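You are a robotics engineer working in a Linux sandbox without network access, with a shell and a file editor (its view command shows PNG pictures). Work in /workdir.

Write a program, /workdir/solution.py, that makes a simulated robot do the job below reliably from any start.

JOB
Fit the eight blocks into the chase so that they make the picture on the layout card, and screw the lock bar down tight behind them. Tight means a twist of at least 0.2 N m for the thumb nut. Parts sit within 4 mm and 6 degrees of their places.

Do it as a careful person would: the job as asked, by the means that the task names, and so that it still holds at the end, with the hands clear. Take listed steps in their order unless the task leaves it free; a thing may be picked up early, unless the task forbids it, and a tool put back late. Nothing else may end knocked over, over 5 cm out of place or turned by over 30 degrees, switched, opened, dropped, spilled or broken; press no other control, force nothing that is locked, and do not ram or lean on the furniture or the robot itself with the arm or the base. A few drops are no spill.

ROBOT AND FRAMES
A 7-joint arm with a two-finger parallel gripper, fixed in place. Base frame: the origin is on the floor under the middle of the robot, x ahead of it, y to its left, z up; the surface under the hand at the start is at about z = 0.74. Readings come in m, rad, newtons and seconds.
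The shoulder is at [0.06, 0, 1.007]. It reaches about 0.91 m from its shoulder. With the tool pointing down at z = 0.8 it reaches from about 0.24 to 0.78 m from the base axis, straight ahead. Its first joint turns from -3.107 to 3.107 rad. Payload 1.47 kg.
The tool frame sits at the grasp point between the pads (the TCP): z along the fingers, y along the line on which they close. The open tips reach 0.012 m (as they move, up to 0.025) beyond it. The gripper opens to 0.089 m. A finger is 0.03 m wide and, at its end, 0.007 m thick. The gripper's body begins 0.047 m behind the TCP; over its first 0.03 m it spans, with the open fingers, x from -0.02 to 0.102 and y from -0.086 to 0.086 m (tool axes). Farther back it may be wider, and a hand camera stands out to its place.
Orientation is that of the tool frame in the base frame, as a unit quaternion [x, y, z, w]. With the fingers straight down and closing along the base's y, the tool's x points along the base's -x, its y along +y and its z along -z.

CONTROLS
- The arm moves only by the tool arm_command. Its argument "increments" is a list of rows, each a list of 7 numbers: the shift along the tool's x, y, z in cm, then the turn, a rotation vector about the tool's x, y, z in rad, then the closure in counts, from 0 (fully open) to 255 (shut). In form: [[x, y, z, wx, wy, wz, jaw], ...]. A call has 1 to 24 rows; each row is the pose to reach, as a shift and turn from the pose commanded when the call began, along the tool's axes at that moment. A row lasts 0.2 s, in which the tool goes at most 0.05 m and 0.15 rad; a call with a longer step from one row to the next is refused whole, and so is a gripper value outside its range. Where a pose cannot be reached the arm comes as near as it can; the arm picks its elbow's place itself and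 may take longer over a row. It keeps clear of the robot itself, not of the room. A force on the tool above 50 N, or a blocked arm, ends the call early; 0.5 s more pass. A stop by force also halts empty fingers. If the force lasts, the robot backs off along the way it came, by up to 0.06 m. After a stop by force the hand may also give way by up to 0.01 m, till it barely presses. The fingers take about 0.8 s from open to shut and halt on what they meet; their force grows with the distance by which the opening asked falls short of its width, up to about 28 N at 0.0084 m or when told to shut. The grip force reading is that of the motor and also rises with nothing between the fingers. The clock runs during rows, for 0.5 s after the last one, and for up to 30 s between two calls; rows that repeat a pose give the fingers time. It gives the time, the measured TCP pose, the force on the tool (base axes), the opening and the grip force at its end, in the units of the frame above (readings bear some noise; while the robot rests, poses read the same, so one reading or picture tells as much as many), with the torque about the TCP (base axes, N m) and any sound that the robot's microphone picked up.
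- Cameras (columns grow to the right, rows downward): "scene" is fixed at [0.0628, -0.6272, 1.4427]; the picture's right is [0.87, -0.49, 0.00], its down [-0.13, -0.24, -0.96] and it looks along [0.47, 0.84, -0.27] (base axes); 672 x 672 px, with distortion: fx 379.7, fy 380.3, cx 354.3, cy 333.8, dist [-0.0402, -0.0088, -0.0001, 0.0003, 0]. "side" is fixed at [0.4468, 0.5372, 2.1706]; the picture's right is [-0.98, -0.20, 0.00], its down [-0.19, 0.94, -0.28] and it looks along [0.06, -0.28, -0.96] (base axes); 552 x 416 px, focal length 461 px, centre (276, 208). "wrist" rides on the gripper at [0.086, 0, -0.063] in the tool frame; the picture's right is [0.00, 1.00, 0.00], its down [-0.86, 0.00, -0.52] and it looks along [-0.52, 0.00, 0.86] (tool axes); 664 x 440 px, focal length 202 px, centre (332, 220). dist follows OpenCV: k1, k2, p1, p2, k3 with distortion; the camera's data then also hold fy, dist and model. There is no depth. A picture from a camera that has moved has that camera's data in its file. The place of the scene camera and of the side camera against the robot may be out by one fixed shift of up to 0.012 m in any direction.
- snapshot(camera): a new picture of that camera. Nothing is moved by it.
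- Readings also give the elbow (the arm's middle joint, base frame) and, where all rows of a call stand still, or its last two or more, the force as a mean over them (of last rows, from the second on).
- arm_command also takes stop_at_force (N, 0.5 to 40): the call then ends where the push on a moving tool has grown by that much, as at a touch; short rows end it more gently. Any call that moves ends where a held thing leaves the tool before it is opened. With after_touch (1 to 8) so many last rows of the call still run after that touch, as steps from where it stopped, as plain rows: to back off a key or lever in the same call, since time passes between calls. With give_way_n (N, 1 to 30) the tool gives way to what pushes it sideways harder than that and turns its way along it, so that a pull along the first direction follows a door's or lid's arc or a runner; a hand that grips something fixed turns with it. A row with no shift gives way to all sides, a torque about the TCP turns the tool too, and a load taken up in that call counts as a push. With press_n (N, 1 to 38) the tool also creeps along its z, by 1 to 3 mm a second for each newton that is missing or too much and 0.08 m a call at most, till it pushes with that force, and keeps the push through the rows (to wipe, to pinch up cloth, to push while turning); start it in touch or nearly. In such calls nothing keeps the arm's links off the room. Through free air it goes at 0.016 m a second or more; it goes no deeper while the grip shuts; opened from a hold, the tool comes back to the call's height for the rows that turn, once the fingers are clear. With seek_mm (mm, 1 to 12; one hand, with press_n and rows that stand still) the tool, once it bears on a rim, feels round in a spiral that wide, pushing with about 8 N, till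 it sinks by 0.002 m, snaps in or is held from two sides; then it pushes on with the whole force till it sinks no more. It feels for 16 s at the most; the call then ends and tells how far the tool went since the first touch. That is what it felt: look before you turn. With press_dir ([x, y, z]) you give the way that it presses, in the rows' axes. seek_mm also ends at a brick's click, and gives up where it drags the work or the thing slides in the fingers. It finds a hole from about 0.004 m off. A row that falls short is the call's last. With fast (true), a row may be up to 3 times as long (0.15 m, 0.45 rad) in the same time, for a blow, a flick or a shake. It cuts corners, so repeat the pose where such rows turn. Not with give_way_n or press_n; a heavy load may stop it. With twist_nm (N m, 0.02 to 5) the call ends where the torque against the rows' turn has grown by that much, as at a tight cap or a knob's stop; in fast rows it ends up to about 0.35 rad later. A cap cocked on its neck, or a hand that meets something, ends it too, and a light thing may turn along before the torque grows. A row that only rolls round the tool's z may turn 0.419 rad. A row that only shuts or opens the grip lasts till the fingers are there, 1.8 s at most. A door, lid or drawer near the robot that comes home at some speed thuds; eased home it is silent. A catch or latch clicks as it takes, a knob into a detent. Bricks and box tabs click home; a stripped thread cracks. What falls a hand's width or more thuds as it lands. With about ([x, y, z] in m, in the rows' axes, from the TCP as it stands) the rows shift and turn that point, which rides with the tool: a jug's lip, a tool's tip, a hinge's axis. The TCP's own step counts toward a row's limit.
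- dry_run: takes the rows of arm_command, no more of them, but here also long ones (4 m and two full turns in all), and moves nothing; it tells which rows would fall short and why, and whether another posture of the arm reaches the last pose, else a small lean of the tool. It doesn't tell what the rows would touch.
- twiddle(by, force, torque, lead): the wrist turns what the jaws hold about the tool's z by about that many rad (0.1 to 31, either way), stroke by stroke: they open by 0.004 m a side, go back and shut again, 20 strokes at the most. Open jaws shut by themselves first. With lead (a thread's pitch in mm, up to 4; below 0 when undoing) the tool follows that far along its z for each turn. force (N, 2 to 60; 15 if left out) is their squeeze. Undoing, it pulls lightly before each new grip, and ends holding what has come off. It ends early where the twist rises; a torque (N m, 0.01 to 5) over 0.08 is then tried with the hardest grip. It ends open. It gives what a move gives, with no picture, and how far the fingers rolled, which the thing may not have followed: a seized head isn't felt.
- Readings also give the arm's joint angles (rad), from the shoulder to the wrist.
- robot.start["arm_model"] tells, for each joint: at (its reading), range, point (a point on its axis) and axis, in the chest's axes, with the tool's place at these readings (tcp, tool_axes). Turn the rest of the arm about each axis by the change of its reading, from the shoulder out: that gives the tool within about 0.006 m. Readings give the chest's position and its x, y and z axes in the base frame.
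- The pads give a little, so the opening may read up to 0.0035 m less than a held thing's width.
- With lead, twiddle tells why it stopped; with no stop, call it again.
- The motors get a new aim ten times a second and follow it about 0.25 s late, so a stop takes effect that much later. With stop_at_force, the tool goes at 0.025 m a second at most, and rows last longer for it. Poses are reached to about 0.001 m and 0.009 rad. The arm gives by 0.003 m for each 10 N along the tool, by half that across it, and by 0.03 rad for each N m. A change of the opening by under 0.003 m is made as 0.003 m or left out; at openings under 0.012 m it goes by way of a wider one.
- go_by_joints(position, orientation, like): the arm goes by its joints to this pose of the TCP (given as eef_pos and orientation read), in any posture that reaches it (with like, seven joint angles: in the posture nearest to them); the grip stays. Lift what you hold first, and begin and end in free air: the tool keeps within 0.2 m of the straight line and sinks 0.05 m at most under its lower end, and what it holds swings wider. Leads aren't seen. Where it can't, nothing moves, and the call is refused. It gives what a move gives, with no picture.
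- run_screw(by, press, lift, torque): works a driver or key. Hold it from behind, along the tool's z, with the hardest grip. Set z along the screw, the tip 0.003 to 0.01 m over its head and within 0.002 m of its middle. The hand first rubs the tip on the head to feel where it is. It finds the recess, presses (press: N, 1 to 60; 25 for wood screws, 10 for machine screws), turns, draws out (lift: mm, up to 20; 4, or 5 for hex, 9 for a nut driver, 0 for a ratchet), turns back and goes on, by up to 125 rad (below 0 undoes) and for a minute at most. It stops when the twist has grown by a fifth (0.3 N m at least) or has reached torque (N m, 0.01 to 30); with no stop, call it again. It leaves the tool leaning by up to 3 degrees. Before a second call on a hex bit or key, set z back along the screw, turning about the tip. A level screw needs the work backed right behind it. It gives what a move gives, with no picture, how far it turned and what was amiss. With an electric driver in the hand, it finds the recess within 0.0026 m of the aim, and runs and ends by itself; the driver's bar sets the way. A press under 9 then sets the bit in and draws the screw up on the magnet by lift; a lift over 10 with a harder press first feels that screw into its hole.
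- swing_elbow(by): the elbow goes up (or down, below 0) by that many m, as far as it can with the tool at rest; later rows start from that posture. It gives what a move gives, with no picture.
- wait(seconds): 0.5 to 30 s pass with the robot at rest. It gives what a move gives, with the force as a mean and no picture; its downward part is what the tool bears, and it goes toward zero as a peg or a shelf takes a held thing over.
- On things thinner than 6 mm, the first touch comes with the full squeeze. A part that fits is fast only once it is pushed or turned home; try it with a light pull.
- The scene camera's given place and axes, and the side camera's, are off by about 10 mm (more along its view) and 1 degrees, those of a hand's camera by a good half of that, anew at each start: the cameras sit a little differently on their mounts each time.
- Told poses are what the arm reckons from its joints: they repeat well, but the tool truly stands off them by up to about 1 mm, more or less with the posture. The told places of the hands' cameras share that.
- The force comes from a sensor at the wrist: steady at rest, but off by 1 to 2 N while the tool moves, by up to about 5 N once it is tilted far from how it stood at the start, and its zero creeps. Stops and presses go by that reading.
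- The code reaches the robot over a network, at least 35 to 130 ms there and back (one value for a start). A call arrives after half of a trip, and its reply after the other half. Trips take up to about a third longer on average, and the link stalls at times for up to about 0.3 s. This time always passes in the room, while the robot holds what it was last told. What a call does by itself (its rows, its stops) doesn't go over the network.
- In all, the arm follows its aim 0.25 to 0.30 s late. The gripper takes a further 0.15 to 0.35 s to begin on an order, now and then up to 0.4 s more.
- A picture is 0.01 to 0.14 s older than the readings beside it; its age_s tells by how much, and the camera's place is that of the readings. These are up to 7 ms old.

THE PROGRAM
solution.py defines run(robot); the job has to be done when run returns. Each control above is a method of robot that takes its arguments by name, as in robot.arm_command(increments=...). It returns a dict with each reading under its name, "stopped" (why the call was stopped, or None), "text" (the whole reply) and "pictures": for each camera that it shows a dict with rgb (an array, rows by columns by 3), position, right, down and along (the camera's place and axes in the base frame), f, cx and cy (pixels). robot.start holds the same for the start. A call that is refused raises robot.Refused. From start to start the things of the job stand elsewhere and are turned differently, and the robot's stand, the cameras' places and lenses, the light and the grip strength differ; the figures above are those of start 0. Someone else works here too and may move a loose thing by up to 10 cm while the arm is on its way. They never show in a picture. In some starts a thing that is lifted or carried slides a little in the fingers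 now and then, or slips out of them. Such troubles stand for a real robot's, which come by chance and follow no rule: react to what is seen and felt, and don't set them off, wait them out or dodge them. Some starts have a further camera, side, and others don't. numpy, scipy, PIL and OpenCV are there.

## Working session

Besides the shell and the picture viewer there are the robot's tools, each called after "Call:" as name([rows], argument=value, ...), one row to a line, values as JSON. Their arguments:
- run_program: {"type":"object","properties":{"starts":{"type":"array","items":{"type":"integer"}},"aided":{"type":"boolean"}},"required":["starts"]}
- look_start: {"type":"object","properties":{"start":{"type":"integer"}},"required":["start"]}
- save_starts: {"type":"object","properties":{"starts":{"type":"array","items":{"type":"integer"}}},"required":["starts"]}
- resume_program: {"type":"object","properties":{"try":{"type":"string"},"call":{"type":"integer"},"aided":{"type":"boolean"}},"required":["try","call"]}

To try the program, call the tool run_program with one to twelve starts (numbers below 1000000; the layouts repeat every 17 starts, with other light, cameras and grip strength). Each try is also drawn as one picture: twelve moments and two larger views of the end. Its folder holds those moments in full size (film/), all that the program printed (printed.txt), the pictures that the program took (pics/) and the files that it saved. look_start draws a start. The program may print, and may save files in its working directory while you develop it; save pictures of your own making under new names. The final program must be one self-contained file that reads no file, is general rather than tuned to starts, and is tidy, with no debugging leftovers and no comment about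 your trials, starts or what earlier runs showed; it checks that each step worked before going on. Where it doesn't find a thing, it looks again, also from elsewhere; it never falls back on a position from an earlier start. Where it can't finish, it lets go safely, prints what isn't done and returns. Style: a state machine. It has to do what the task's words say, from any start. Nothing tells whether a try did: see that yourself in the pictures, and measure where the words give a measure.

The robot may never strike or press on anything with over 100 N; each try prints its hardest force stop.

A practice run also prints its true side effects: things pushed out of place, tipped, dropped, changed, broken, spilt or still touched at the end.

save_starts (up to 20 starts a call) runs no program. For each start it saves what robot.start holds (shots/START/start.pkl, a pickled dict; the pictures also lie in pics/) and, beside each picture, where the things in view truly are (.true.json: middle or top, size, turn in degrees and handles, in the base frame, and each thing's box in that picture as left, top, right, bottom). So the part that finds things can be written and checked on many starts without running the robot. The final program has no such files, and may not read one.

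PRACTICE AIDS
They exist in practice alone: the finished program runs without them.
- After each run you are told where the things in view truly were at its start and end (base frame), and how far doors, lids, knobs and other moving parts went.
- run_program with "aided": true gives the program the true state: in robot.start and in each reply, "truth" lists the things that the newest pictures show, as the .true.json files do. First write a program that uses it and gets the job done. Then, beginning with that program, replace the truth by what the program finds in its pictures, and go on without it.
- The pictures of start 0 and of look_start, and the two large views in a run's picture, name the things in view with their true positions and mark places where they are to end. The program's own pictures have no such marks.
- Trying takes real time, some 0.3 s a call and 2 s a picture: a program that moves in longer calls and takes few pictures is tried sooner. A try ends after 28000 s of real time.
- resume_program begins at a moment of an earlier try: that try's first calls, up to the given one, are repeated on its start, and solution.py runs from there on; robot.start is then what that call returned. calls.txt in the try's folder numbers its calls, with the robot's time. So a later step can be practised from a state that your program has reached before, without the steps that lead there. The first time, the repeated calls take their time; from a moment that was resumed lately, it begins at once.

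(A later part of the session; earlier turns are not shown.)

View /workdir/view/m_wrist0.png

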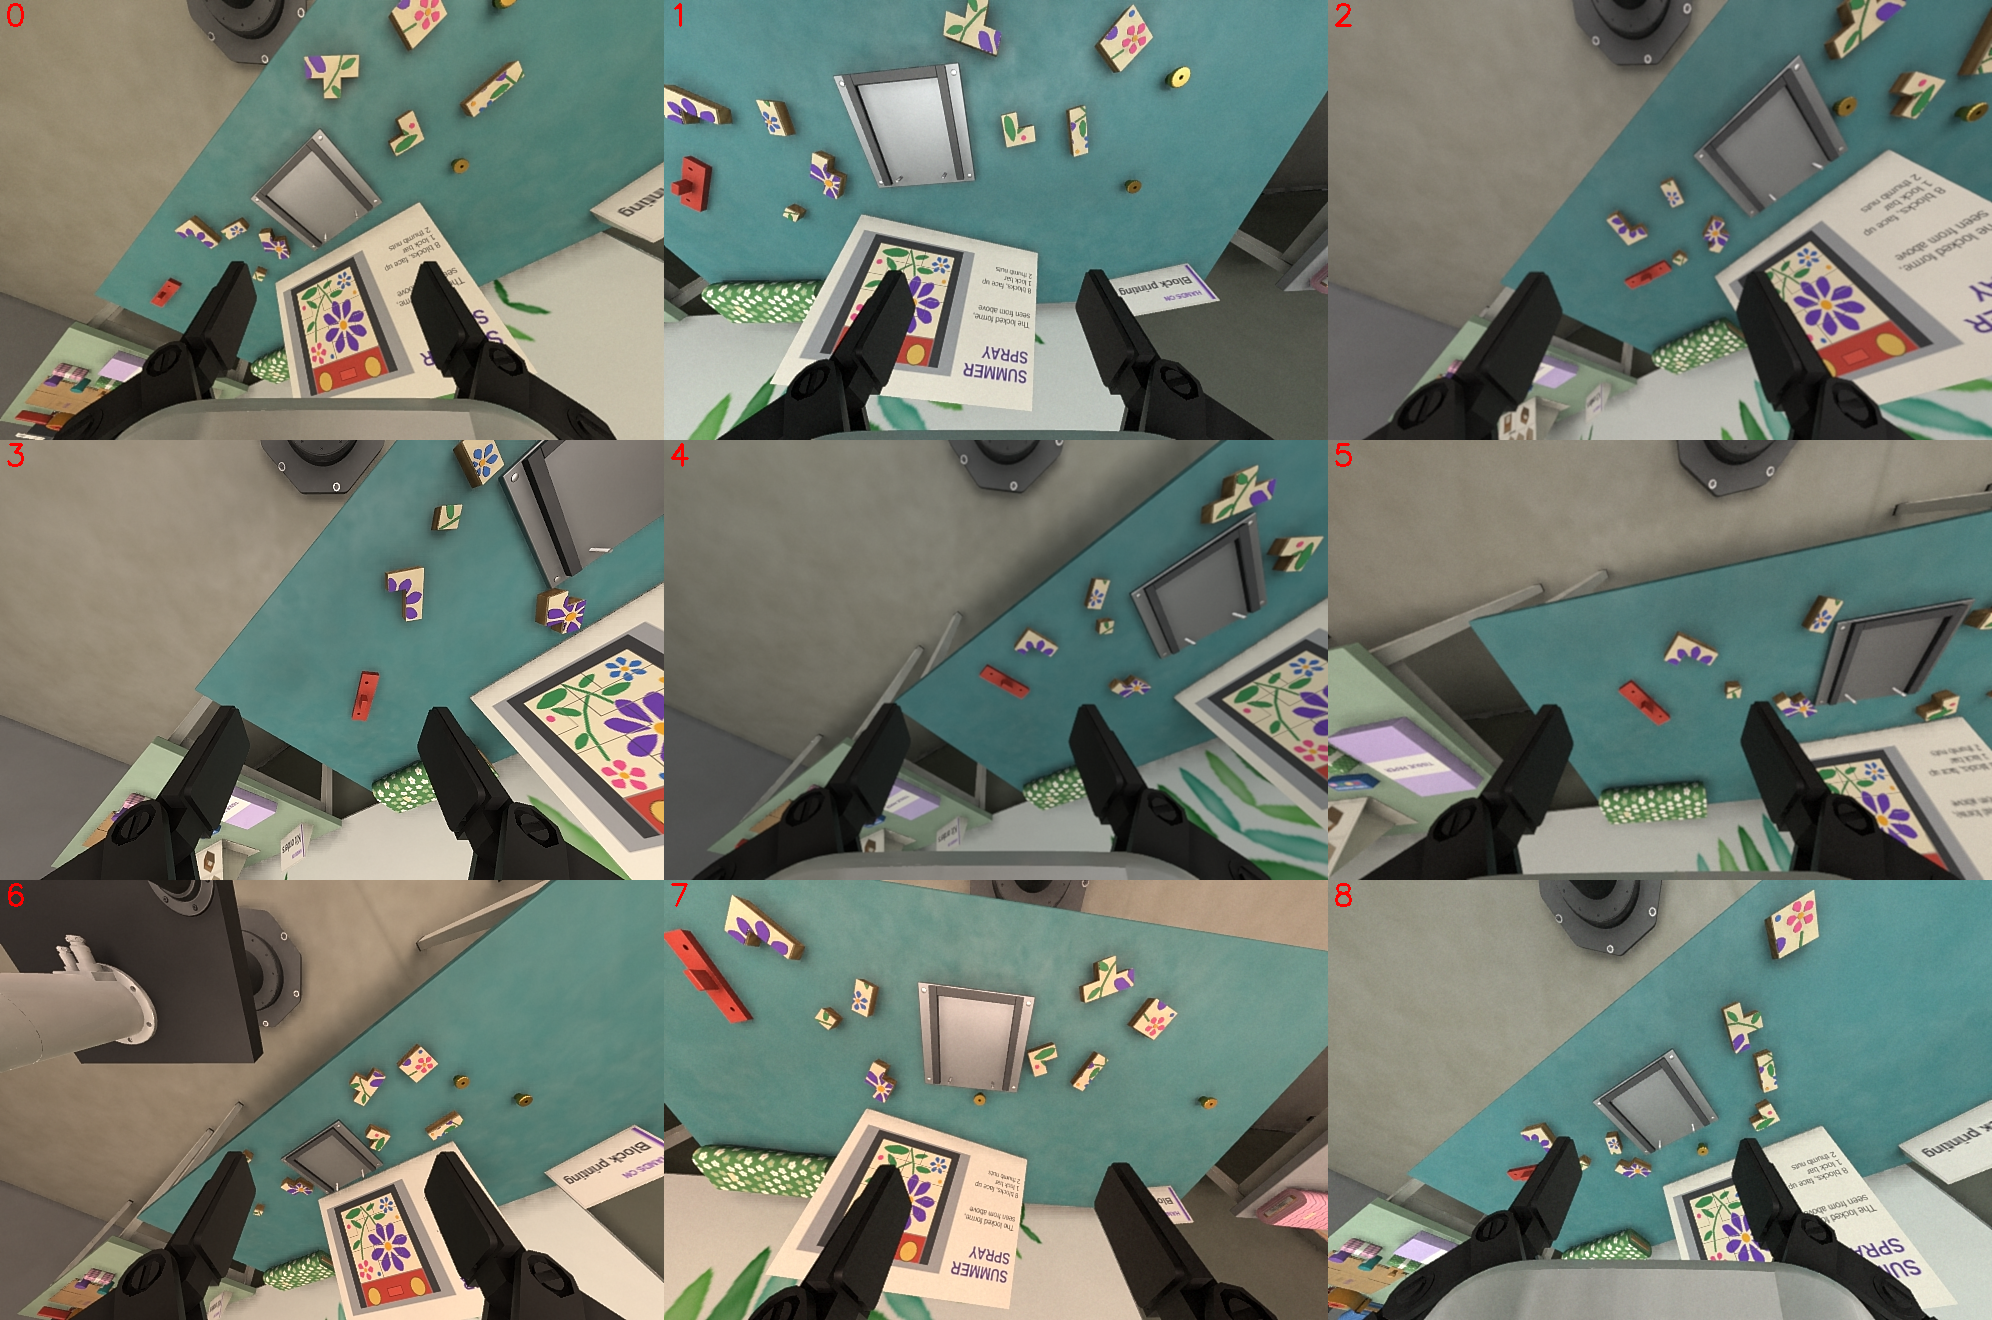

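View /workdir/view/m_wrist1.png

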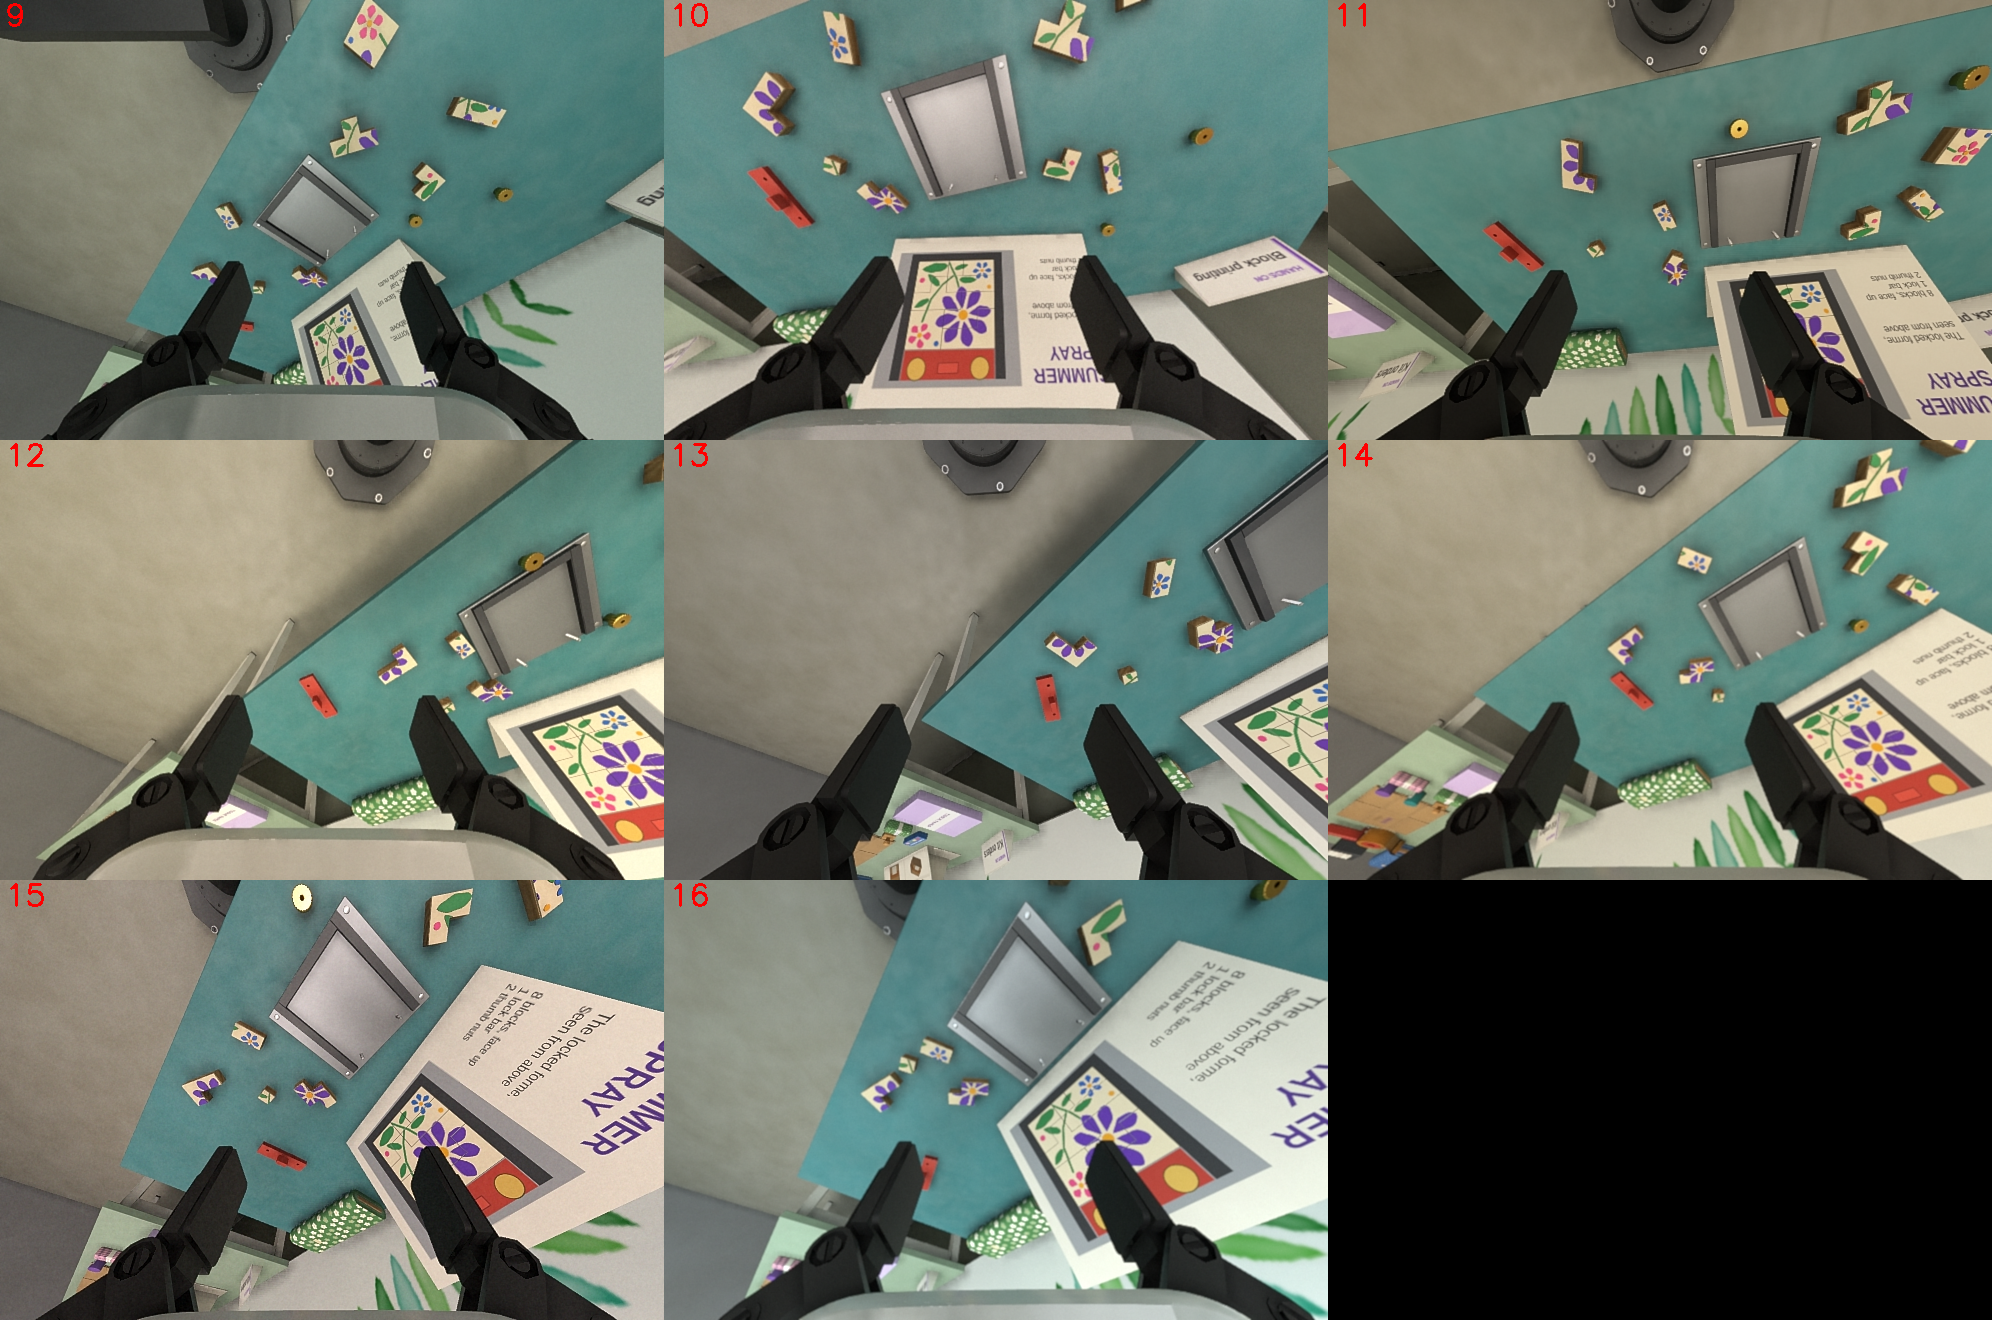

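View /workdir/view/m_scene0.png

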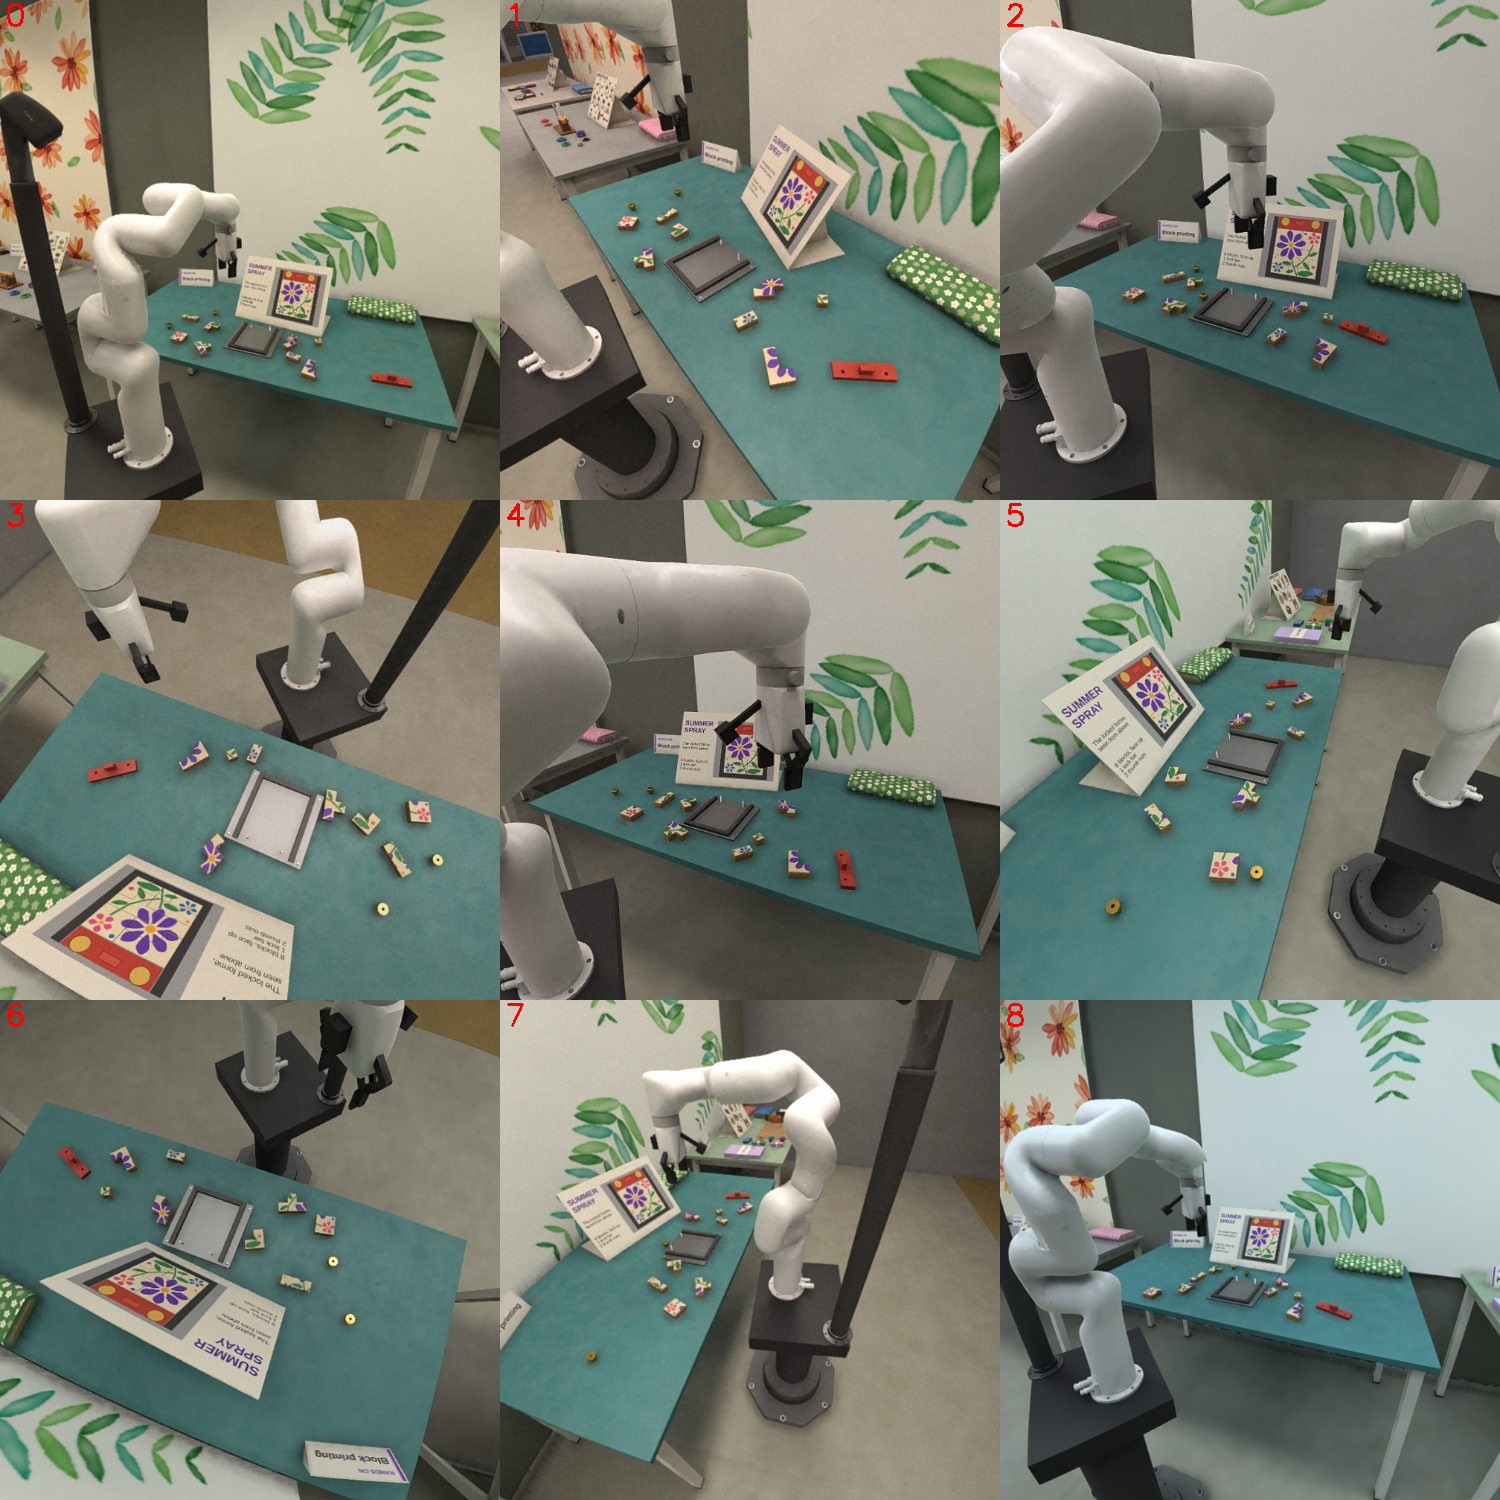

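Call:
look_start(start=3)

```text
clock: 0.0
eef_pos: [0.4609, 0.0396, 1.0192]
orientation: [0.0, 1.0, 0.0, 0.0]
force: [0.0, 0.0, 0.0]
moment: [0.0, 0.0, 0.0]
finger_gap: 0.0888
gripper_force: 0.0
joint angles: [1.562, -0.791, -1.087, 2.101, -0.682, 1.499, -2.45]
elbow: [0.1049, -0.1911, 1.2309]
chest position: [0.0, 0.0001, 1.007]
chest axes: [[1.0, 0.0004, 0.0], [-0.0004, 1.0, 0.0], [0.0, 0.0, 1.0]]
pictures: runs/002_start3/pics/000_scene.png, runs/002_start3/pics/000_wrist.png, runs/002_start3/pics/000_side.png
```

```bash
cd /workdir; python3 -c "
import cv2
im=cv2.imread('shots/3/pics/000_scene.png');print(im.shape)
cv2.imwrite('view/a.png',cv2.resize(im,None,fx=2.5,fy=2.5,interpolation=cv2.INTER_CUBIC))
"; cat shots/3/pics/000_scene.json; for i in 0 1 2 3 4 5 6; do cat shots/$i/pics/000_wrist.json; echo; done
```

```text
(672, 672, 3)
{"position": [0.3957, 0.4893, 1.444], "right": [-0.9258, 0.3781, 0.0], "down": [0.3422, 0.8379, -0.4252], "along": [-0.1608, -0.3937, -0.9051], "f": 365.6, "cx": 354.3, "cy": 333.8, "fy": 366.2, "dist": [-0.0402, -0.0088, -0.0001, 0.0003, 0], "model": "radial", "age_s": 0.077}{"position": [0.3395, 0.3219, 1.1239], "right": [-0.0013, 1.0, 0.0011], "down": [0.8558, 0.0006, 0.5172], "along": [0.5172, 0.0016, -0.8558], "f": 202.2, "cx": 332.0, "cy": 220.0, "age_s": 0.051}
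{"position": [0.3786, 0.2067, 1.1392], "right": [-0.0001, 1.0, -0.0004], "down": [0.8556, 0.0003, 0.5176], "along": [0.5176, -0.0003, -0.8556], "f": 202.2, "cx": 332.0, "cy": 220.0, "age_s": 0.051}
{"position": [0.3253, 0.0966, 1.1298], "right": [0.0017, 1.0, -0.0011], "down": [0.8557, -0.0009, 0.5175], "along": [0.5175, -0.0018, -0.8557], "f": 202.2, "cx": 332.0, "cy": 220.0, "age_s": 0.098}
{"position": [0.3748, 0.0398, 1.0826], "right": [0.0003, 1.0, 0.0002], "down": [0.8564, -0.0003, 0.5164], "along": [0.5164, 0.0001, -0.8564], "f": 202.2, "cx": 332.0, "cy": 220.0, "age_s": 0.046}
{"position": [0.3927, -0.0445, 1.1415], "right": [0.0015, 1.0, -0.0033], "down": [0.8558, 0.0005, 0.5173], "along": [0.5173, -0.0036, -0.8558], "f": 202.2, "cx": 332.0, "cy": 220.0, "age_s": 0.026}
{"position": [0.3627, -0.2893, 1.0653], "right": [0.001, 1.0, 0.0007], "down": [0.8555, -0.0012, 0.5179], "along": [0.5179, 0.0001, -0.8555], "f": 202.2, "cx": 332.0, "cy": 220.0, "age_s": 0.084}
{"position": [0.0168, 0.3758, 1.1293], "right": [0.0021, 1.0, -0.0001], "down": [0.8554, -0.0017, 0.5179], "along": [0.5179, -0.0011, -0.8554], "f": 202.2, "cx": 332.0, "cy": 220.0, "age_s": 0.023}
```

View /workdir/view/a.png

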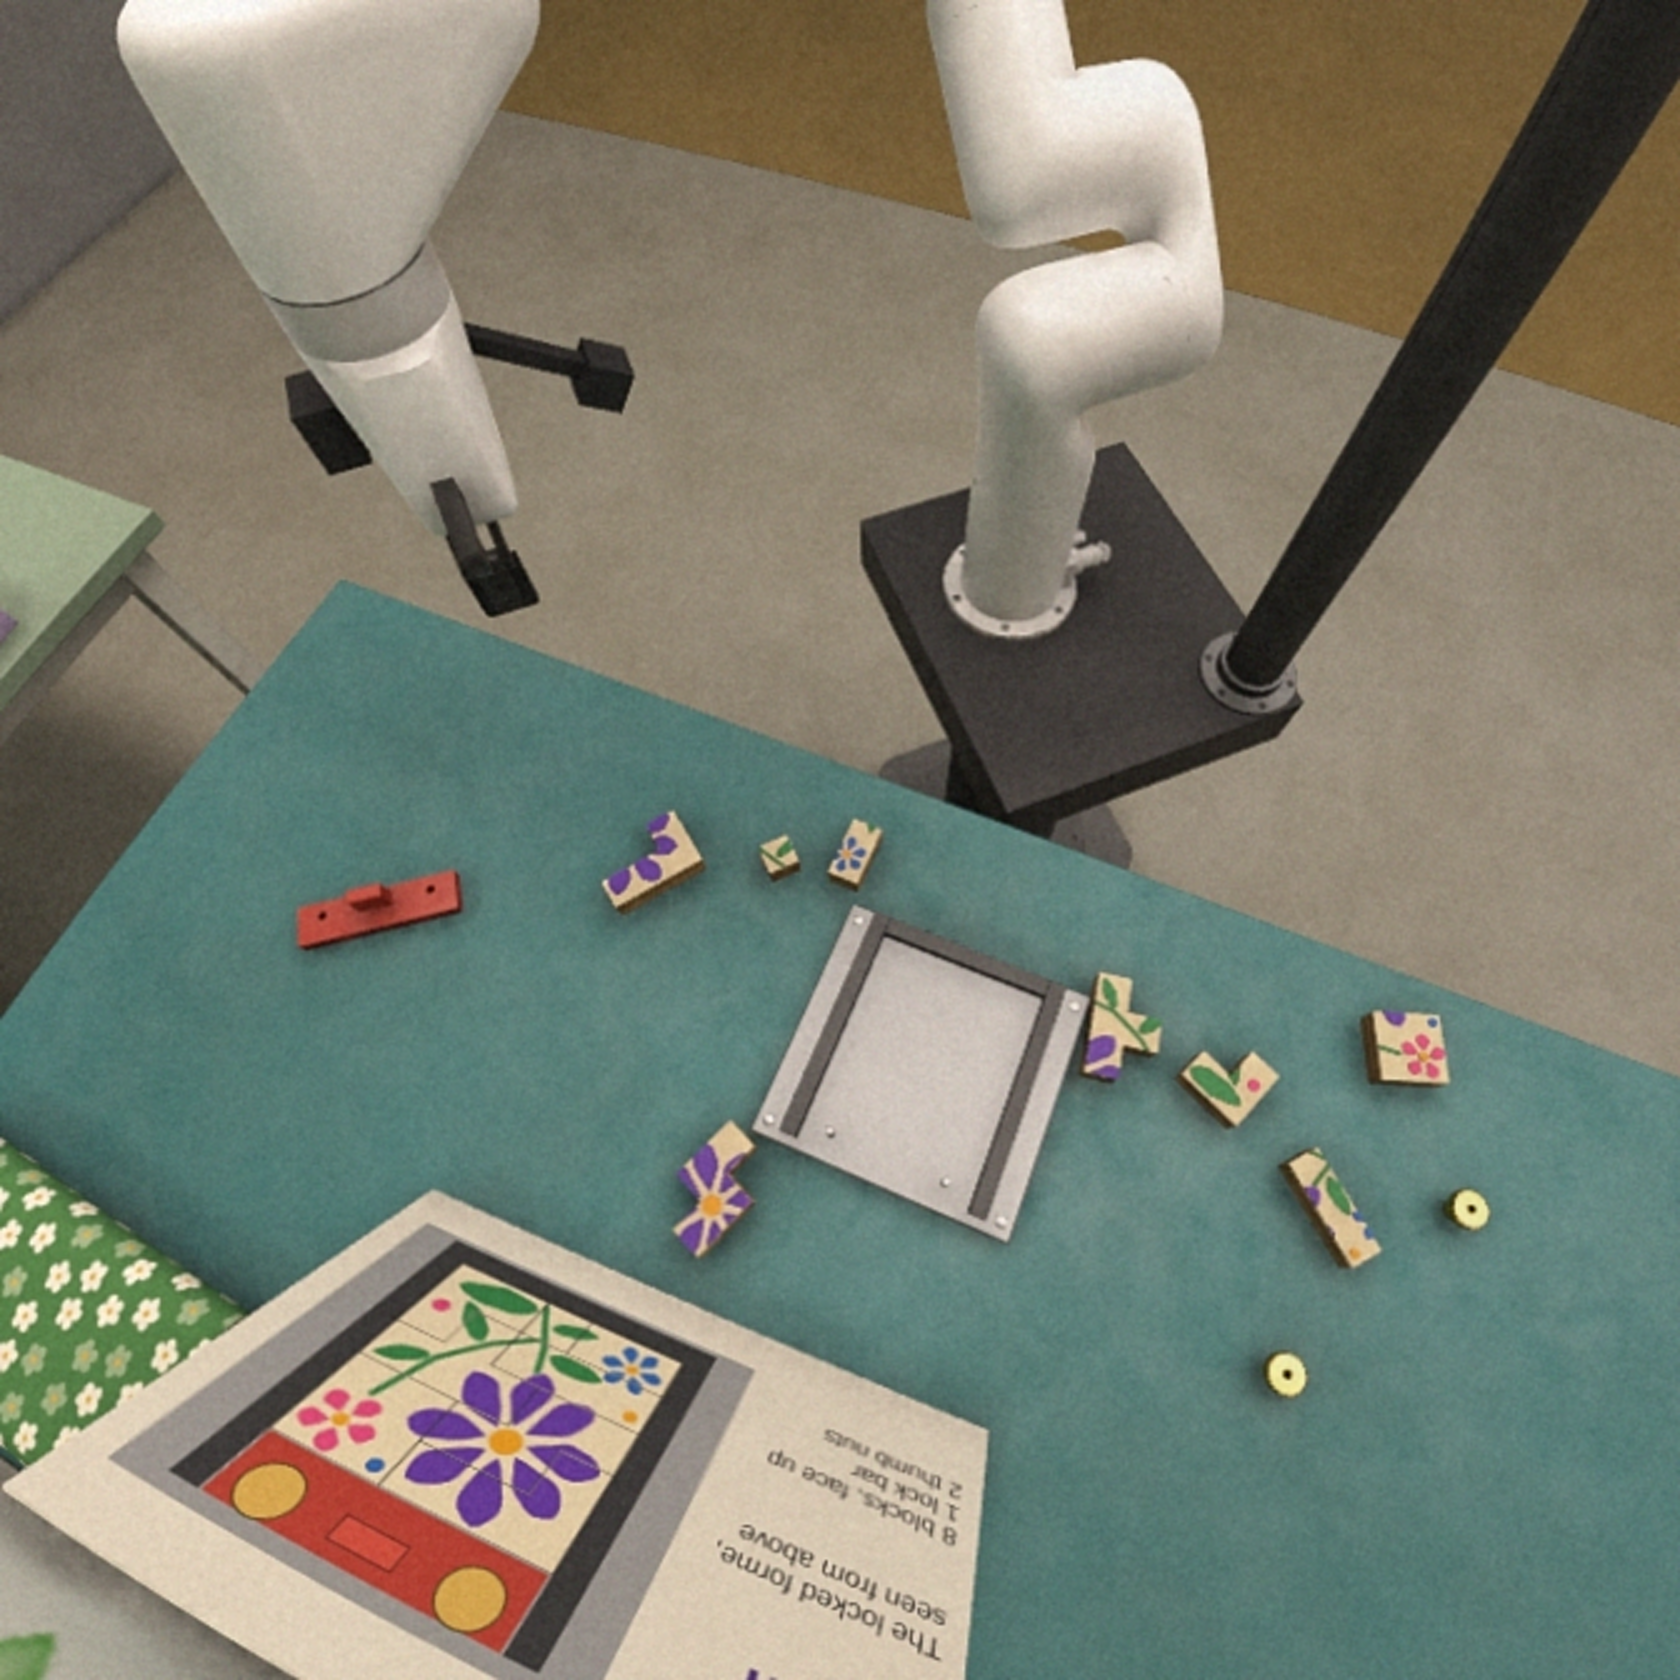

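View /workdir/runs/002_start3/pics/000_scene.png

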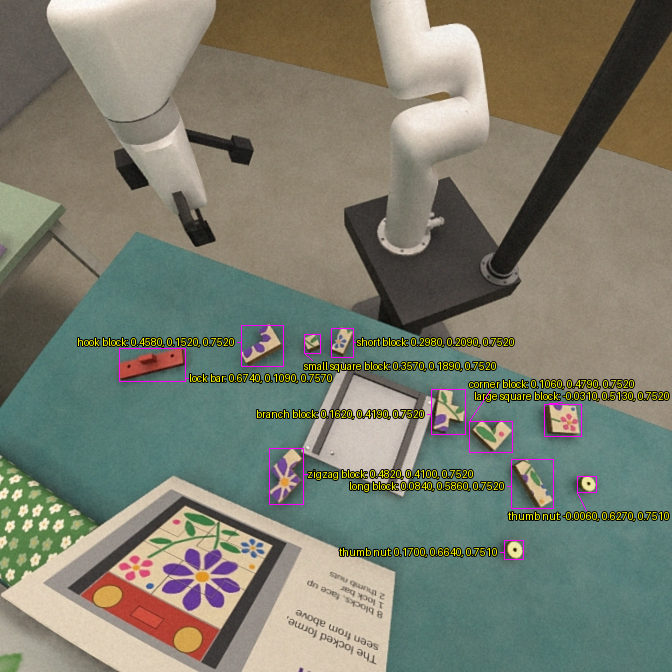

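```bash
cd /workdir; ls -R runs; python3 - <<'E'
import pickle,numpy as np
for i in [0,3,5]:
    s=pickle.load(open(f'shots/{i}/start.pkl','rb'))
    print(s['arm_model'])
E
```

```text
runs:
002_start3

runs/002_start3:
pics

runs/002_start3/pics:
000_scene.json
000_scene.png
000_side.json
000_side.png
000_wrist.json
000_wrist.png
{'at': [0.68661, 0.02775, 0.03595, 1.74079, -0.00035, 1.37375, -2.42042], 'range': [[-3.05433, 3.05433], [-2.02458, 2.05949], [-3.05433, 3.05433], [-0.05236, 3.15905], [-3.05433, 3.05433], [-1.65806, 3.10669], [-3.05433, 3.05433]], 'point': [[0.06, 0.0, 0.0], [0.06, 0.0, 0.0], [0.0663, 0.0051, 0.2929], [0.1056, 0.0399, 0.2914], [0.369, 0.272, 0.3002], [0.369, 0.272, 0.3002], [0.4259, 0.3223, 0.2031]], 'axis': [[0.0, 0.0, 1.0], [-0.6339, 0.7734, 0.0], [0.0214, 0.0176, 0.9996], [-0.6614, 0.7501, 0.001], [0.7353, 0.6486, -0.1963], [-0.6614, 0.75, 0.0006], [-0.0008, 0.0001, -1.0]], 'slides': [False, False, False, False, False, False, False], 'tcp': [0.4258, 0.3223, 0.0533], 'tool_axes': [[-1.0, -0.0015, 0.0008], [-0.0015, 1.0, 0.0001], [-0.0008, 0.0001, -1.0]]}
{'at': [1.56172, -0.78976, -1.08682, 2.10155, -0.68207, 1.49994, -2.45044], 'range': [[-3.05433, 3.05433], [-2.02458, 2.05949], [-3.05433, 3.05433], [-0.05236, 3.15905], [-3.05433, 3.05433], [-1.65806, 3.10669], [-3.05433, 3.05433]], 'point': [[0.06, 0.0, 0.0], [0.06, 0.0, 0.0], [0.0581, -0.2081, 0.2063], [0.1047, -0.1913, 0.2236], [0.4026, -0.0087, 0.2592], [0.4026, -0.0087, 0.2592], [0.4612, 0.0396, 0.1622]], 'axis': [[0.0, 0.0, 1.0], [-1.0, 0.0091, 0.0], [-0.0064, -0.7102, 0.704], [-0.4597, 0.6273, 0.6287], [0.7691, 0.6351, -0.0713], [-0.6367, 0.7711, -0.0001], [-0.0003, -0.0004, -1.0]], 'slides': [False, False, False, False, False, False, False], 'tcp': [0.4611, 0.0396, 0.0124], 'tool_axes':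 [[-1.0, 0.001, 0.0003], [0.001, 1.0, -0.0004], [-0.0003, -0.0004, -1.0]]}
{'at': [-0.57544, 0.02862, -0.06475, 1.90642, 0.00332, 1.20585, 2.50088], 'range': [[-3.05433, 3.05433], [-2.02458, 2.05949], [-3.05433, 3.05433], [-0.05236, 3.15905], [-3.05433, 3.05433], [-1.65806, 3.10669], [-3.05433, 3.05433]], 'point': [[0.06, 0.0, 0.0], [0.06, 0.0, 0.0], [0.067, -0.0046, 0.2929], [0.1091, -0.0359, 0.2914], [0.3878, -0.2437, 0.2418], [0.3878, -0.2437, 0.2418], [0.4489, -0.2891, 0.1448]], 'axis': [[0.0, 0.0, 1.0], [0.5442, 0.8389, 0.0], [0.024, -0.0156, 0.9996], [0.5974, 0.8019, -0.0019], [0.7489, -0.5588, -0.3562], [0.5984, 0.8012, 0.0012], [0.0013, 0.0005, -1.0]], 'slides': [False, False, False, False, False, False, False], 'tcp': [0.4491, -0.289, -0.005], 'tool_axes': [[-1.0, 0.0006, -0.0013], [0.0006, 1.0, 0.0005], [0.0013, 0.0005, -1.0]]}
```

```bash
cd /workdir; cat > dev/base.py <<'E'
import numpy as np, pickle, time, cv2
from scipy.spatial.transform import Rotation as Rot
def down(yaw, lean=0.0):
    """yaw: direction in which the camera looks (tool -x); lean>0 tips the fingers that way"""
    R0=np.array([[-1,0,0],[0,1,0],[0,0,-1.0]])
    return Rot.from_euler('z',yaw).as_matrix()@Rot.from_euler('y',-lean).as_matrix()@R0
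class Arm:
    def __init__(s,robot):
        s.r=robot; s.last=robot.start; s.jaw=0; s.log=[]
        s.take(robot.start)
    def take(s,o):
        s.last=o; s.p=np.array(o['eef_pos'],float); s.R=Rot.from_quat(o['orientation']).as_matrix()
    def rows(s,p,R,jaw,step=0.04,astep=0.13):
        d=s.R.T@(np.array(p)-s.p); w=Rot.from_matrix(s.R.T@R).as_rotvec()
        n=int(max(1,np.ceil(np.linalg.norm(d)/step),np.ceil(np.linalg.norm(w)/astep)))
        return [list(d*100*k/n)+list(w*k/n)+[jaw] for k in range(1,n+1)]
    def move(s,p,R=None,jaw=None,step=0.04,astep=0.13,**kw):
        R=s.R if R is None else R
        if jaw is not None: s.jaw=jaw
        while True:
            rows=s.rows(p,R,s.jaw,step,astep)
            o=s.r.arm_command(increments=rows[:24],**kw); s.take(o)
            if len(rows)<=24 or o['stopped']: break
        print('move',np.round(p,4),'err mm',np.round((s.p-p)*1000,2),'deg',np.round(np.degrees(Rot.from_matrix(R.T@s.R).as_rotvec()),2),o['stopped'],'F',o['force'],'gap',o['finger_gap'],'t',o['clock'],'q',o['joint angles'],list(o.get('pictures',{})))
        return o
    def snap(s,tag=''):
        o=s.r.snapshot(camera='wrist'); s.take(o)
        s.log.append(dict(tag=tag,pic=dict(o['pictures']['wrist']),p=s.p.copy(),R=s.R.copy(),truth=o.get('truth'),gap=o['finger_gap'],q=o['joint angles']))
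        return o
    def save(s):
        pickle.dump(s.log,open('log.pkl','wb'))
E
cat > dev/e1.py <<'E'
def run(robot):
    a=Arm(robot)
    print(robot.start.keys()); print(robot.start['truth'])
    print([x for x in dir(robot) if not x.startswith('_')])
    pic=robot.start['pictures']['wrist']
    def hit(u,v,z):
        d=pic['along']+pic['right']*(u-pic['cx'])/pic['f']+pic['down']*(v-pic['cy'])/pic['f']
        return pic['position']+d*(z-pic['position'][2])/d[2]
    c=np.mean([hit(*uv,0.744) for uv in [(171,76),(295,63),(309,180),(215,187)]],0)
    print(c)
    o=a.move([c[0],c[1],0.95],down(0)); print(o['text']); print(o.keys())
    o=a.snap(); print(o['text']); print(o['eef_pos'],o['orientation'],o['pictures']['wrist']['position'])
    for yaw in [0,1.0,-1.0]:
        for z,off in [(0.87,0.06),(0.815,0.08),(0.815,0.02)]:
            a.move([c[0]+off*np.cos(yaw),c[1]+off*np.sin(yaw),z],down(yaw)); a.snap('chase')
    a.move([c[0],c[1],0.9],down(0))
    a.move([c[0]+0.1,c[1]-0.07,0.95],down(-0.25,0.3)); a.snap('card')
    a.move([c[0]+0.13,c[1]-0.09,0.9],down(-0.25,0.4)); a.snap('card')
    a.move([c[0],c[1],0.9],down(0))
    T={}
    for t in robot.start['truth']: T[(t['name'],tuple(t['centre']))]=t
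    for t in sorted(T.values(),key=lambda t:t['centre'][1]):
        if 'card' in t['name']: continue
        x,y,_=t['centre']; yaw=np.arctan2(y,x)
        a.move([x+0.04*np.cos(yaw),y+0.04*np.sin(yaw),0.83],down(yaw)); a.snap(t['name'])
        if 'block' not in t['name']:
            a.move([x+0.02*np.cos(yaw),y+0.02*np.sin(yaw),0.80],down(yaw)); a.snap(t['name'])
            a.move([x-0.05*np.cos(yaw),y-0.05*np.sin(yaw),0.80],down(yaw)); a.snap(t['name'])
            a.move([x+0.04*np.cos(yaw),y+0.04*np.sin(yaw),0.83],down(yaw))
    a.save()
E
cat dev/base.py dev/e1.py > solution.py
```

```text
(no output)
```

Call:
run_program(starts=[1], aided=true)

```text
start 1: the program crashed; ended at 2 s after 2 calls; force stops 0; side effects: none; picture: runs/003_start1/film.png
truly, at the start (base frame, m): hook block middle [0.398, -0.296, 0.752], turned 63.0 degrees; large square block middle [0.311, 0.391, 0.752], turned 50.0 degrees; zigzag block middle [0.509, -0.122, 0.752], turned -30.0 degrees; branch block middle [0.29, 0.179, 0.752], turned -107.0 degrees; long block middle [0.431, 0.35, 0.752], turned -164.0 degrees; corner block middle [0.425, 0.246, 0.752], turned 12.0 degrees; short block middle [0.407, -0.167, 0.752], turned 172.0 degrees; small square block middle [0.592, -0.233, 0.752], turned 138.0 degrees; lock bar middle [0.53, -0.41, 0.757], turned 139.0 degrees; thumb nut middle [0.354, 0.487, 0.751], turned 145.0 degrees; thumb nut middle [0.532, 0.48, 0.751], turned 77.0 degrees; layout card middle [0.75, 0.082, 0.873], turned -106.0 degrees
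truly, at the end (base frame, m): hook block middle [0.398, -0.296, 0.752], turned 63.0 degrees; large square block middle [0.311, 0.391, 0.752], turned 50.0 degrees; zigzag block middle [0.509, -0.122, 0.752], turned -30.0 degrees; branch block middle [0.29, 0.179, 0.752], turned -107.0 degrees; long block middle [0.431, 0.35, 0.752], turned -164.0 degrees; corner block middle [0.425, 0.246, 0.752], turned 12.0 degrees; short block middle [0.407, -0.167, 0.752], turned 172.0 degrees; small square block middle [0.592, -0.233, 0.752], turned 138.0 degrees; lock bar middle [0.53, -0.41, 0.757], turned 139.0 degrees; thumb nut middle [0.354, 0.487, 0.751], turned 145.0 degrees; thumb nut middle [0.532, 0.48, 0.751], turned 77.0 degrees; layout card middle [0.75, 0.082, 0.873], turned -106.0 degrees
p_z': [0.74, 0.763]}, {'name': 'short block', 'centre': [0.407, -0.167, 0.752], 'size': [0.052, 0.026, 0.024], 'yaw': 172.0, 'tilt': 0, 'foot_top_z': [0.74, 0.763]}, {'name': 'small square block', 'centre': [0.592, -0.233, 0.752], 'size': [0.026, 0.026, 0.024], 'yaw': 138.0, 'tilt': 0, 'foot_top_z': [0.74, 0.763]}, {'name': 'lock bar', 'centre': [0.53, -0.41, 0.757], 'size': [0.128, 0.034, 0.034], 'yaw': 139.0, 'tilt': 0, 'foot_top_z': [0.74, 0.774]}, {'name': 'thumb nut', 'centre': [0.354, 0.487, 0.751], 'size': [0.026, 0.026, 0.023], 'yaw': 145.0, 'tilt': 0, 'foot_top_z': [0.74, 0.763]}, {'name': 'thumb nut', 'centre': [0.532, 0.48, 0.751], 'size': [0.026, 0.026, 0.023], 'yaw': 77.0, 'tilt': 0, 'foot_top_z': [0.74, 0.763]}, {'name': 'layout card', 'centre': [0.75, 0.082, 0.873], 'size': [0.42, 0.193, 0.265], 'yaw': -106.0, 'tilt': 0, 'foot_top_z': [0.74, 1.005]}]
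['Refused', 'start']
[0.43534029 0.0553278  0.744     ]
move [0.4353 0.0553 0.95  ] err mm [ 0.16 -0.33 -0.1 ] deg [-0.11  0.    0.  ] None F [0.0, 0.1, 0.6] gap 0.0888 t 1.7 q [0.337, -0.288, -0.18, 2.384, -0.056, 1.042, -2.948] []
clock: 1.7
eef_pos: [0.4355, 0.055, 0.9499]
orientation: [0.0, 1.0, 0.001, 0.0]
force: [0.0, 0.1, 0.6]
moment: [-0.03, 0.0, 0.01]
finger_gap: 0.0888
gripper_force: 0.1
joint angles: [0.337, -0.288, -0.18, 2.384, -0.056, 1.042, -2.948]
elbow: [0.031, -0.02, 1.303]
joints allow a turn about the tool's z of: [6.283, -0.175]
chest position: [0.0001, 0.0001, 1.0071]
chest axes: [[1.0, 0.0, 0.0], [0.0, 1.0, 0.0], [0.0, 0.0, 1.0]]
dict_keys(['stopped', 'text', 'clock', 'eef_pos', 'orientation', 'force', 'moment', 'finger_gap', 'gripper_force', 'joint angles', 'elbow', "joints allow a turn about the tool's z of", 'chest position', 'chest axes', 'truth', 'pictures'])
Traceback (most recent call last):
  File "solution.py", line 43, in run
    o=a.snap(); print(o['text']); print(o['eef_pos'],o['orientation'],o['pictures']['wrist']['position'])
  File "solution.py", line 27, in snap
    o=s.r.snapshot(camera='wrist'); s.take(o)
                                    ~~~~~~^^^
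  File "solution.py", line 12, in take
    s.last=o; s.p=np.array(o['eef_pos'],float); s.R=Rot.from_quat(o['orientation']).as_matrix()
                           ~^^^^^^^^^^^
KeyError: 'eef_pos'
```

```bash
cd /workdir; sed -i "s/o=s.r.snapshot(camera='wrist'); s.take(o)/o=s.r.snapshot(camera='wrist')/; s/gap=o\['finger_gap'\],q=o\['joint angles'\]/gap=s.last['finger_gap'],q=s.last['joint angles']/" dev/base.py
sed -i "s/print(robot.start.keys()); print(robot.start\['truth'\])/pass/; s/print(o\['eef_pos'\],o\['orientation'\],o\['pictures'\]/print(o.keys(),o['pictures']/" dev/e1.py
cat dev/base.py dev/e1.py > solution.py
```

```text
(no output)
```

Call:
run_program(starts=[1], aided=true)

```text
start 1: the program ran to its end; ended at 66 s after 63 calls; force stops 0; side effects: none; picture: runs/004_start1/film.png
truly, at the start (base frame, m): hook block middle [0.398, -0.296, 0.752], turned 63.0 degrees; large square block middle [0.311, 0.391, 0.752], turned 50.0 degrees; zigzag block middle [0.509, -0.122, 0.752], turned -30.0 degrees; branch block middle [0.29, 0.179, 0.752], turned -107.0 degrees; long block middle [0.431, 0.35, 0.752], turned -164.0 degrees; corner block middle [0.425, 0.246, 0.752], turned 12.0 degrees; short block middle [0.407, -0.167, 0.752], turned 172.0 degrees; small square block middle [0.592, -0.233, 0.752], turned 138.0 degrees; lock bar middle [0.53, -0.41, 0.757], turned 139.0 degrees; thumb nut middle [0.354, 0.487, 0.751], turned 145.0 degrees; thumb nut middle [0.532, 0.48, 0.751], turned 77.0 degrees; layout card middle [0.75, 0.082, 0.873], turned -106.0 degrees
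truly, at the end (base frame, m): hook block middle [0.398, -0.296, 0.752], turned 63.0 degrees; large square block middle [0.311, 0.391, 0.752], turned 50.0 degrees; zigzag block middle [0.509, -0.122, 0.752], turned -30.0 degrees; branch block middle [0.29, 0.179, 0.752], turned -107.0 degrees; long block middle [0.431, 0.35, 0.752], turned -164.0 degrees; corner block middle [0.425, 0.246, 0.752], turned 12.0 degrees; short block middle [0.407, -0.167, 0.752], turned 172.0 degrees; small square block middle [0.592, -0.233, 0.752], turned 138.0 degrees; lock bar middle [0.53, -0.41, 0.757], turned 139.0 degrees; thumb nut middle [0.354, 0.487, 0.751], turned 145.0 degrees; thumb nut middle [0.532, 0.48, 0.751], turned 77.0 degrees; table sign middle [0.81, 0.618, 0.788], turned -72.0 degrees
7, 1.553, -2.576] []
move [ 0.444  -0.1822  0.83  ] err mm [-0.11  0.88  0.1 ] deg [-0.27 -0.18 -0.05] None F [-0.5, -0.3, 0.9] gap 0.0888 t 40.7 q [-1.857, 1.337, 1.682, 2.278, -1.319, 1.496, -2.328] []
move [ 0.5479 -0.1313  0.83  ] err mm [-0.1  -0.38 -0.3 ] deg [-0.09  0.24  0.19] None F [-0.2, 0.1, 0.6] gap 0.0888 t 42.9 q [-1.447, 1.321, 1.602, 1.969, -1.325, 1.504, -2.386] []
move [0.324 0.2   0.83 ] err mm [-0.94 -0.51 -1.3 ] deg [ 0.36 -0.02 -0.  ] None F [-0.3, 0.0, 0.4] gap 0.0888 t 46.8 q [-1.058, 1.269, 1.777, 2.604, -1.246, 1.422, -2.143] []
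move [0.4596 0.266  0.83  ] err mm [ 0.28  1.06 -0.2 ] deg [-0.36  0.02 -0.21] None F [-0.5, 0.3, 0.1] gap 0.0888 t 48.3 q [-0.67, 1.244, 1.588, 2.072, -1.271, 1.426, -2.286] []
move [0.4621 0.3752 0.83  ] err mm [-0.75  0.08 -0.3 ] deg [ 0.15 -0.07  0.07] None F [-0.2, -0.4, 0.4] gap 0.0888 t 49.9 q [-0.302, 1.246, 1.508, 1.792, -1.267, 1.443, -2.36] []
move [0.3359 0.4223 0.83  ] err mm [ 0.2 -1.   0.1] deg [ 0.2  -0.16  0.06] None F [-0.2, -0.4, 0.5] gap 0.0888 t 51.5 q [-0.199, 1.241, 1.562, 1.984, -1.274, 1.433, -2.278] []
move [0.5617 0.5068 0.83  ] err mm [ 0.   0.6 -1.4] deg [-0.08  0.21 -0.03] None F [-0.2, -0.2, 0.4] gap 0.0888 t 54.5 q [0.469, 1.393, 1.349, 0.616, -1.286, 1.592, -2.808] []
move [0.5468 0.4934 0.8   ] err mm [0.25 1.   1.4 ] deg [ 0.    0.   -0.14] None F [0.6, 0.4, 0.7] gap 0.0888 t 55.5 q [0.291, 1.388, 1.347, 0.93, -1.29, 1.506, -2.686] []
move [0.4949 0.4465 0.8   ] err mm [-0.88  0.19 -1.2 ] deg [-0.08  0.21 -0.03] None F [0.0, -0.1, 0.4] gap 0.0888 t 57.5 q [-0.01, 1.332, 1.41, 1.44, -1.307, 1.449, -2.484] []
move [0.5617 0.5068 0.83  ] err mm [ 0.9 -1.2  0.1] deg [ 0.08 -0.21  0.12] None F [-0.1, 0.2, 0.3] gap 0.0888 t 59.7 q [0.447, 1.379, 1.332, 0.656, -1.269, 1.578, -2.794] []
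move [0.3775 0.5194 0.83  ] err mm [-0.32 -0.26  0.5 ] deg [0.15 0.21 0.09] None F [-0.1, 0.0, 0.2] gap 0.0888 t 62.2 q [0.162, 1.286, 1.464, 1.501, -1.278, 1.492, -2.447] []
move [0.3658 0.5032 0.8   ] err mm [-0.56  0.82  0.  ] deg [-0.41 -0.46 -0.01] None F [-0.1, -0.1, 0.6] gap 0.0888 t 63.1 q [0.091, 1.306, 1.435, 1.632, -1.314, 1.412, -2.396] []
move [0.3246 0.4466 0.8   ] err mm [ 0.9  -0.76 -0.5 ] deg [0.05 0.15 0.09] None F [-0.2, -0.2, 0.2] gap 0.0888 t 64.4 q [-0.101, 1.269, 1.485, 1.934, -1.316, 1.389, -2.286] []
move [0.3775 0.5194 0.83  ] err mm [-1.12  0.74 -0.4 ] deg [0.1  0.31 0.09] None F [0.0, -0.1, 0.2] gap 0.0888 t 65.8 q [0.168, 1.278, 1.45, 1.499, -1.265, 1.482, -2.449] []
```

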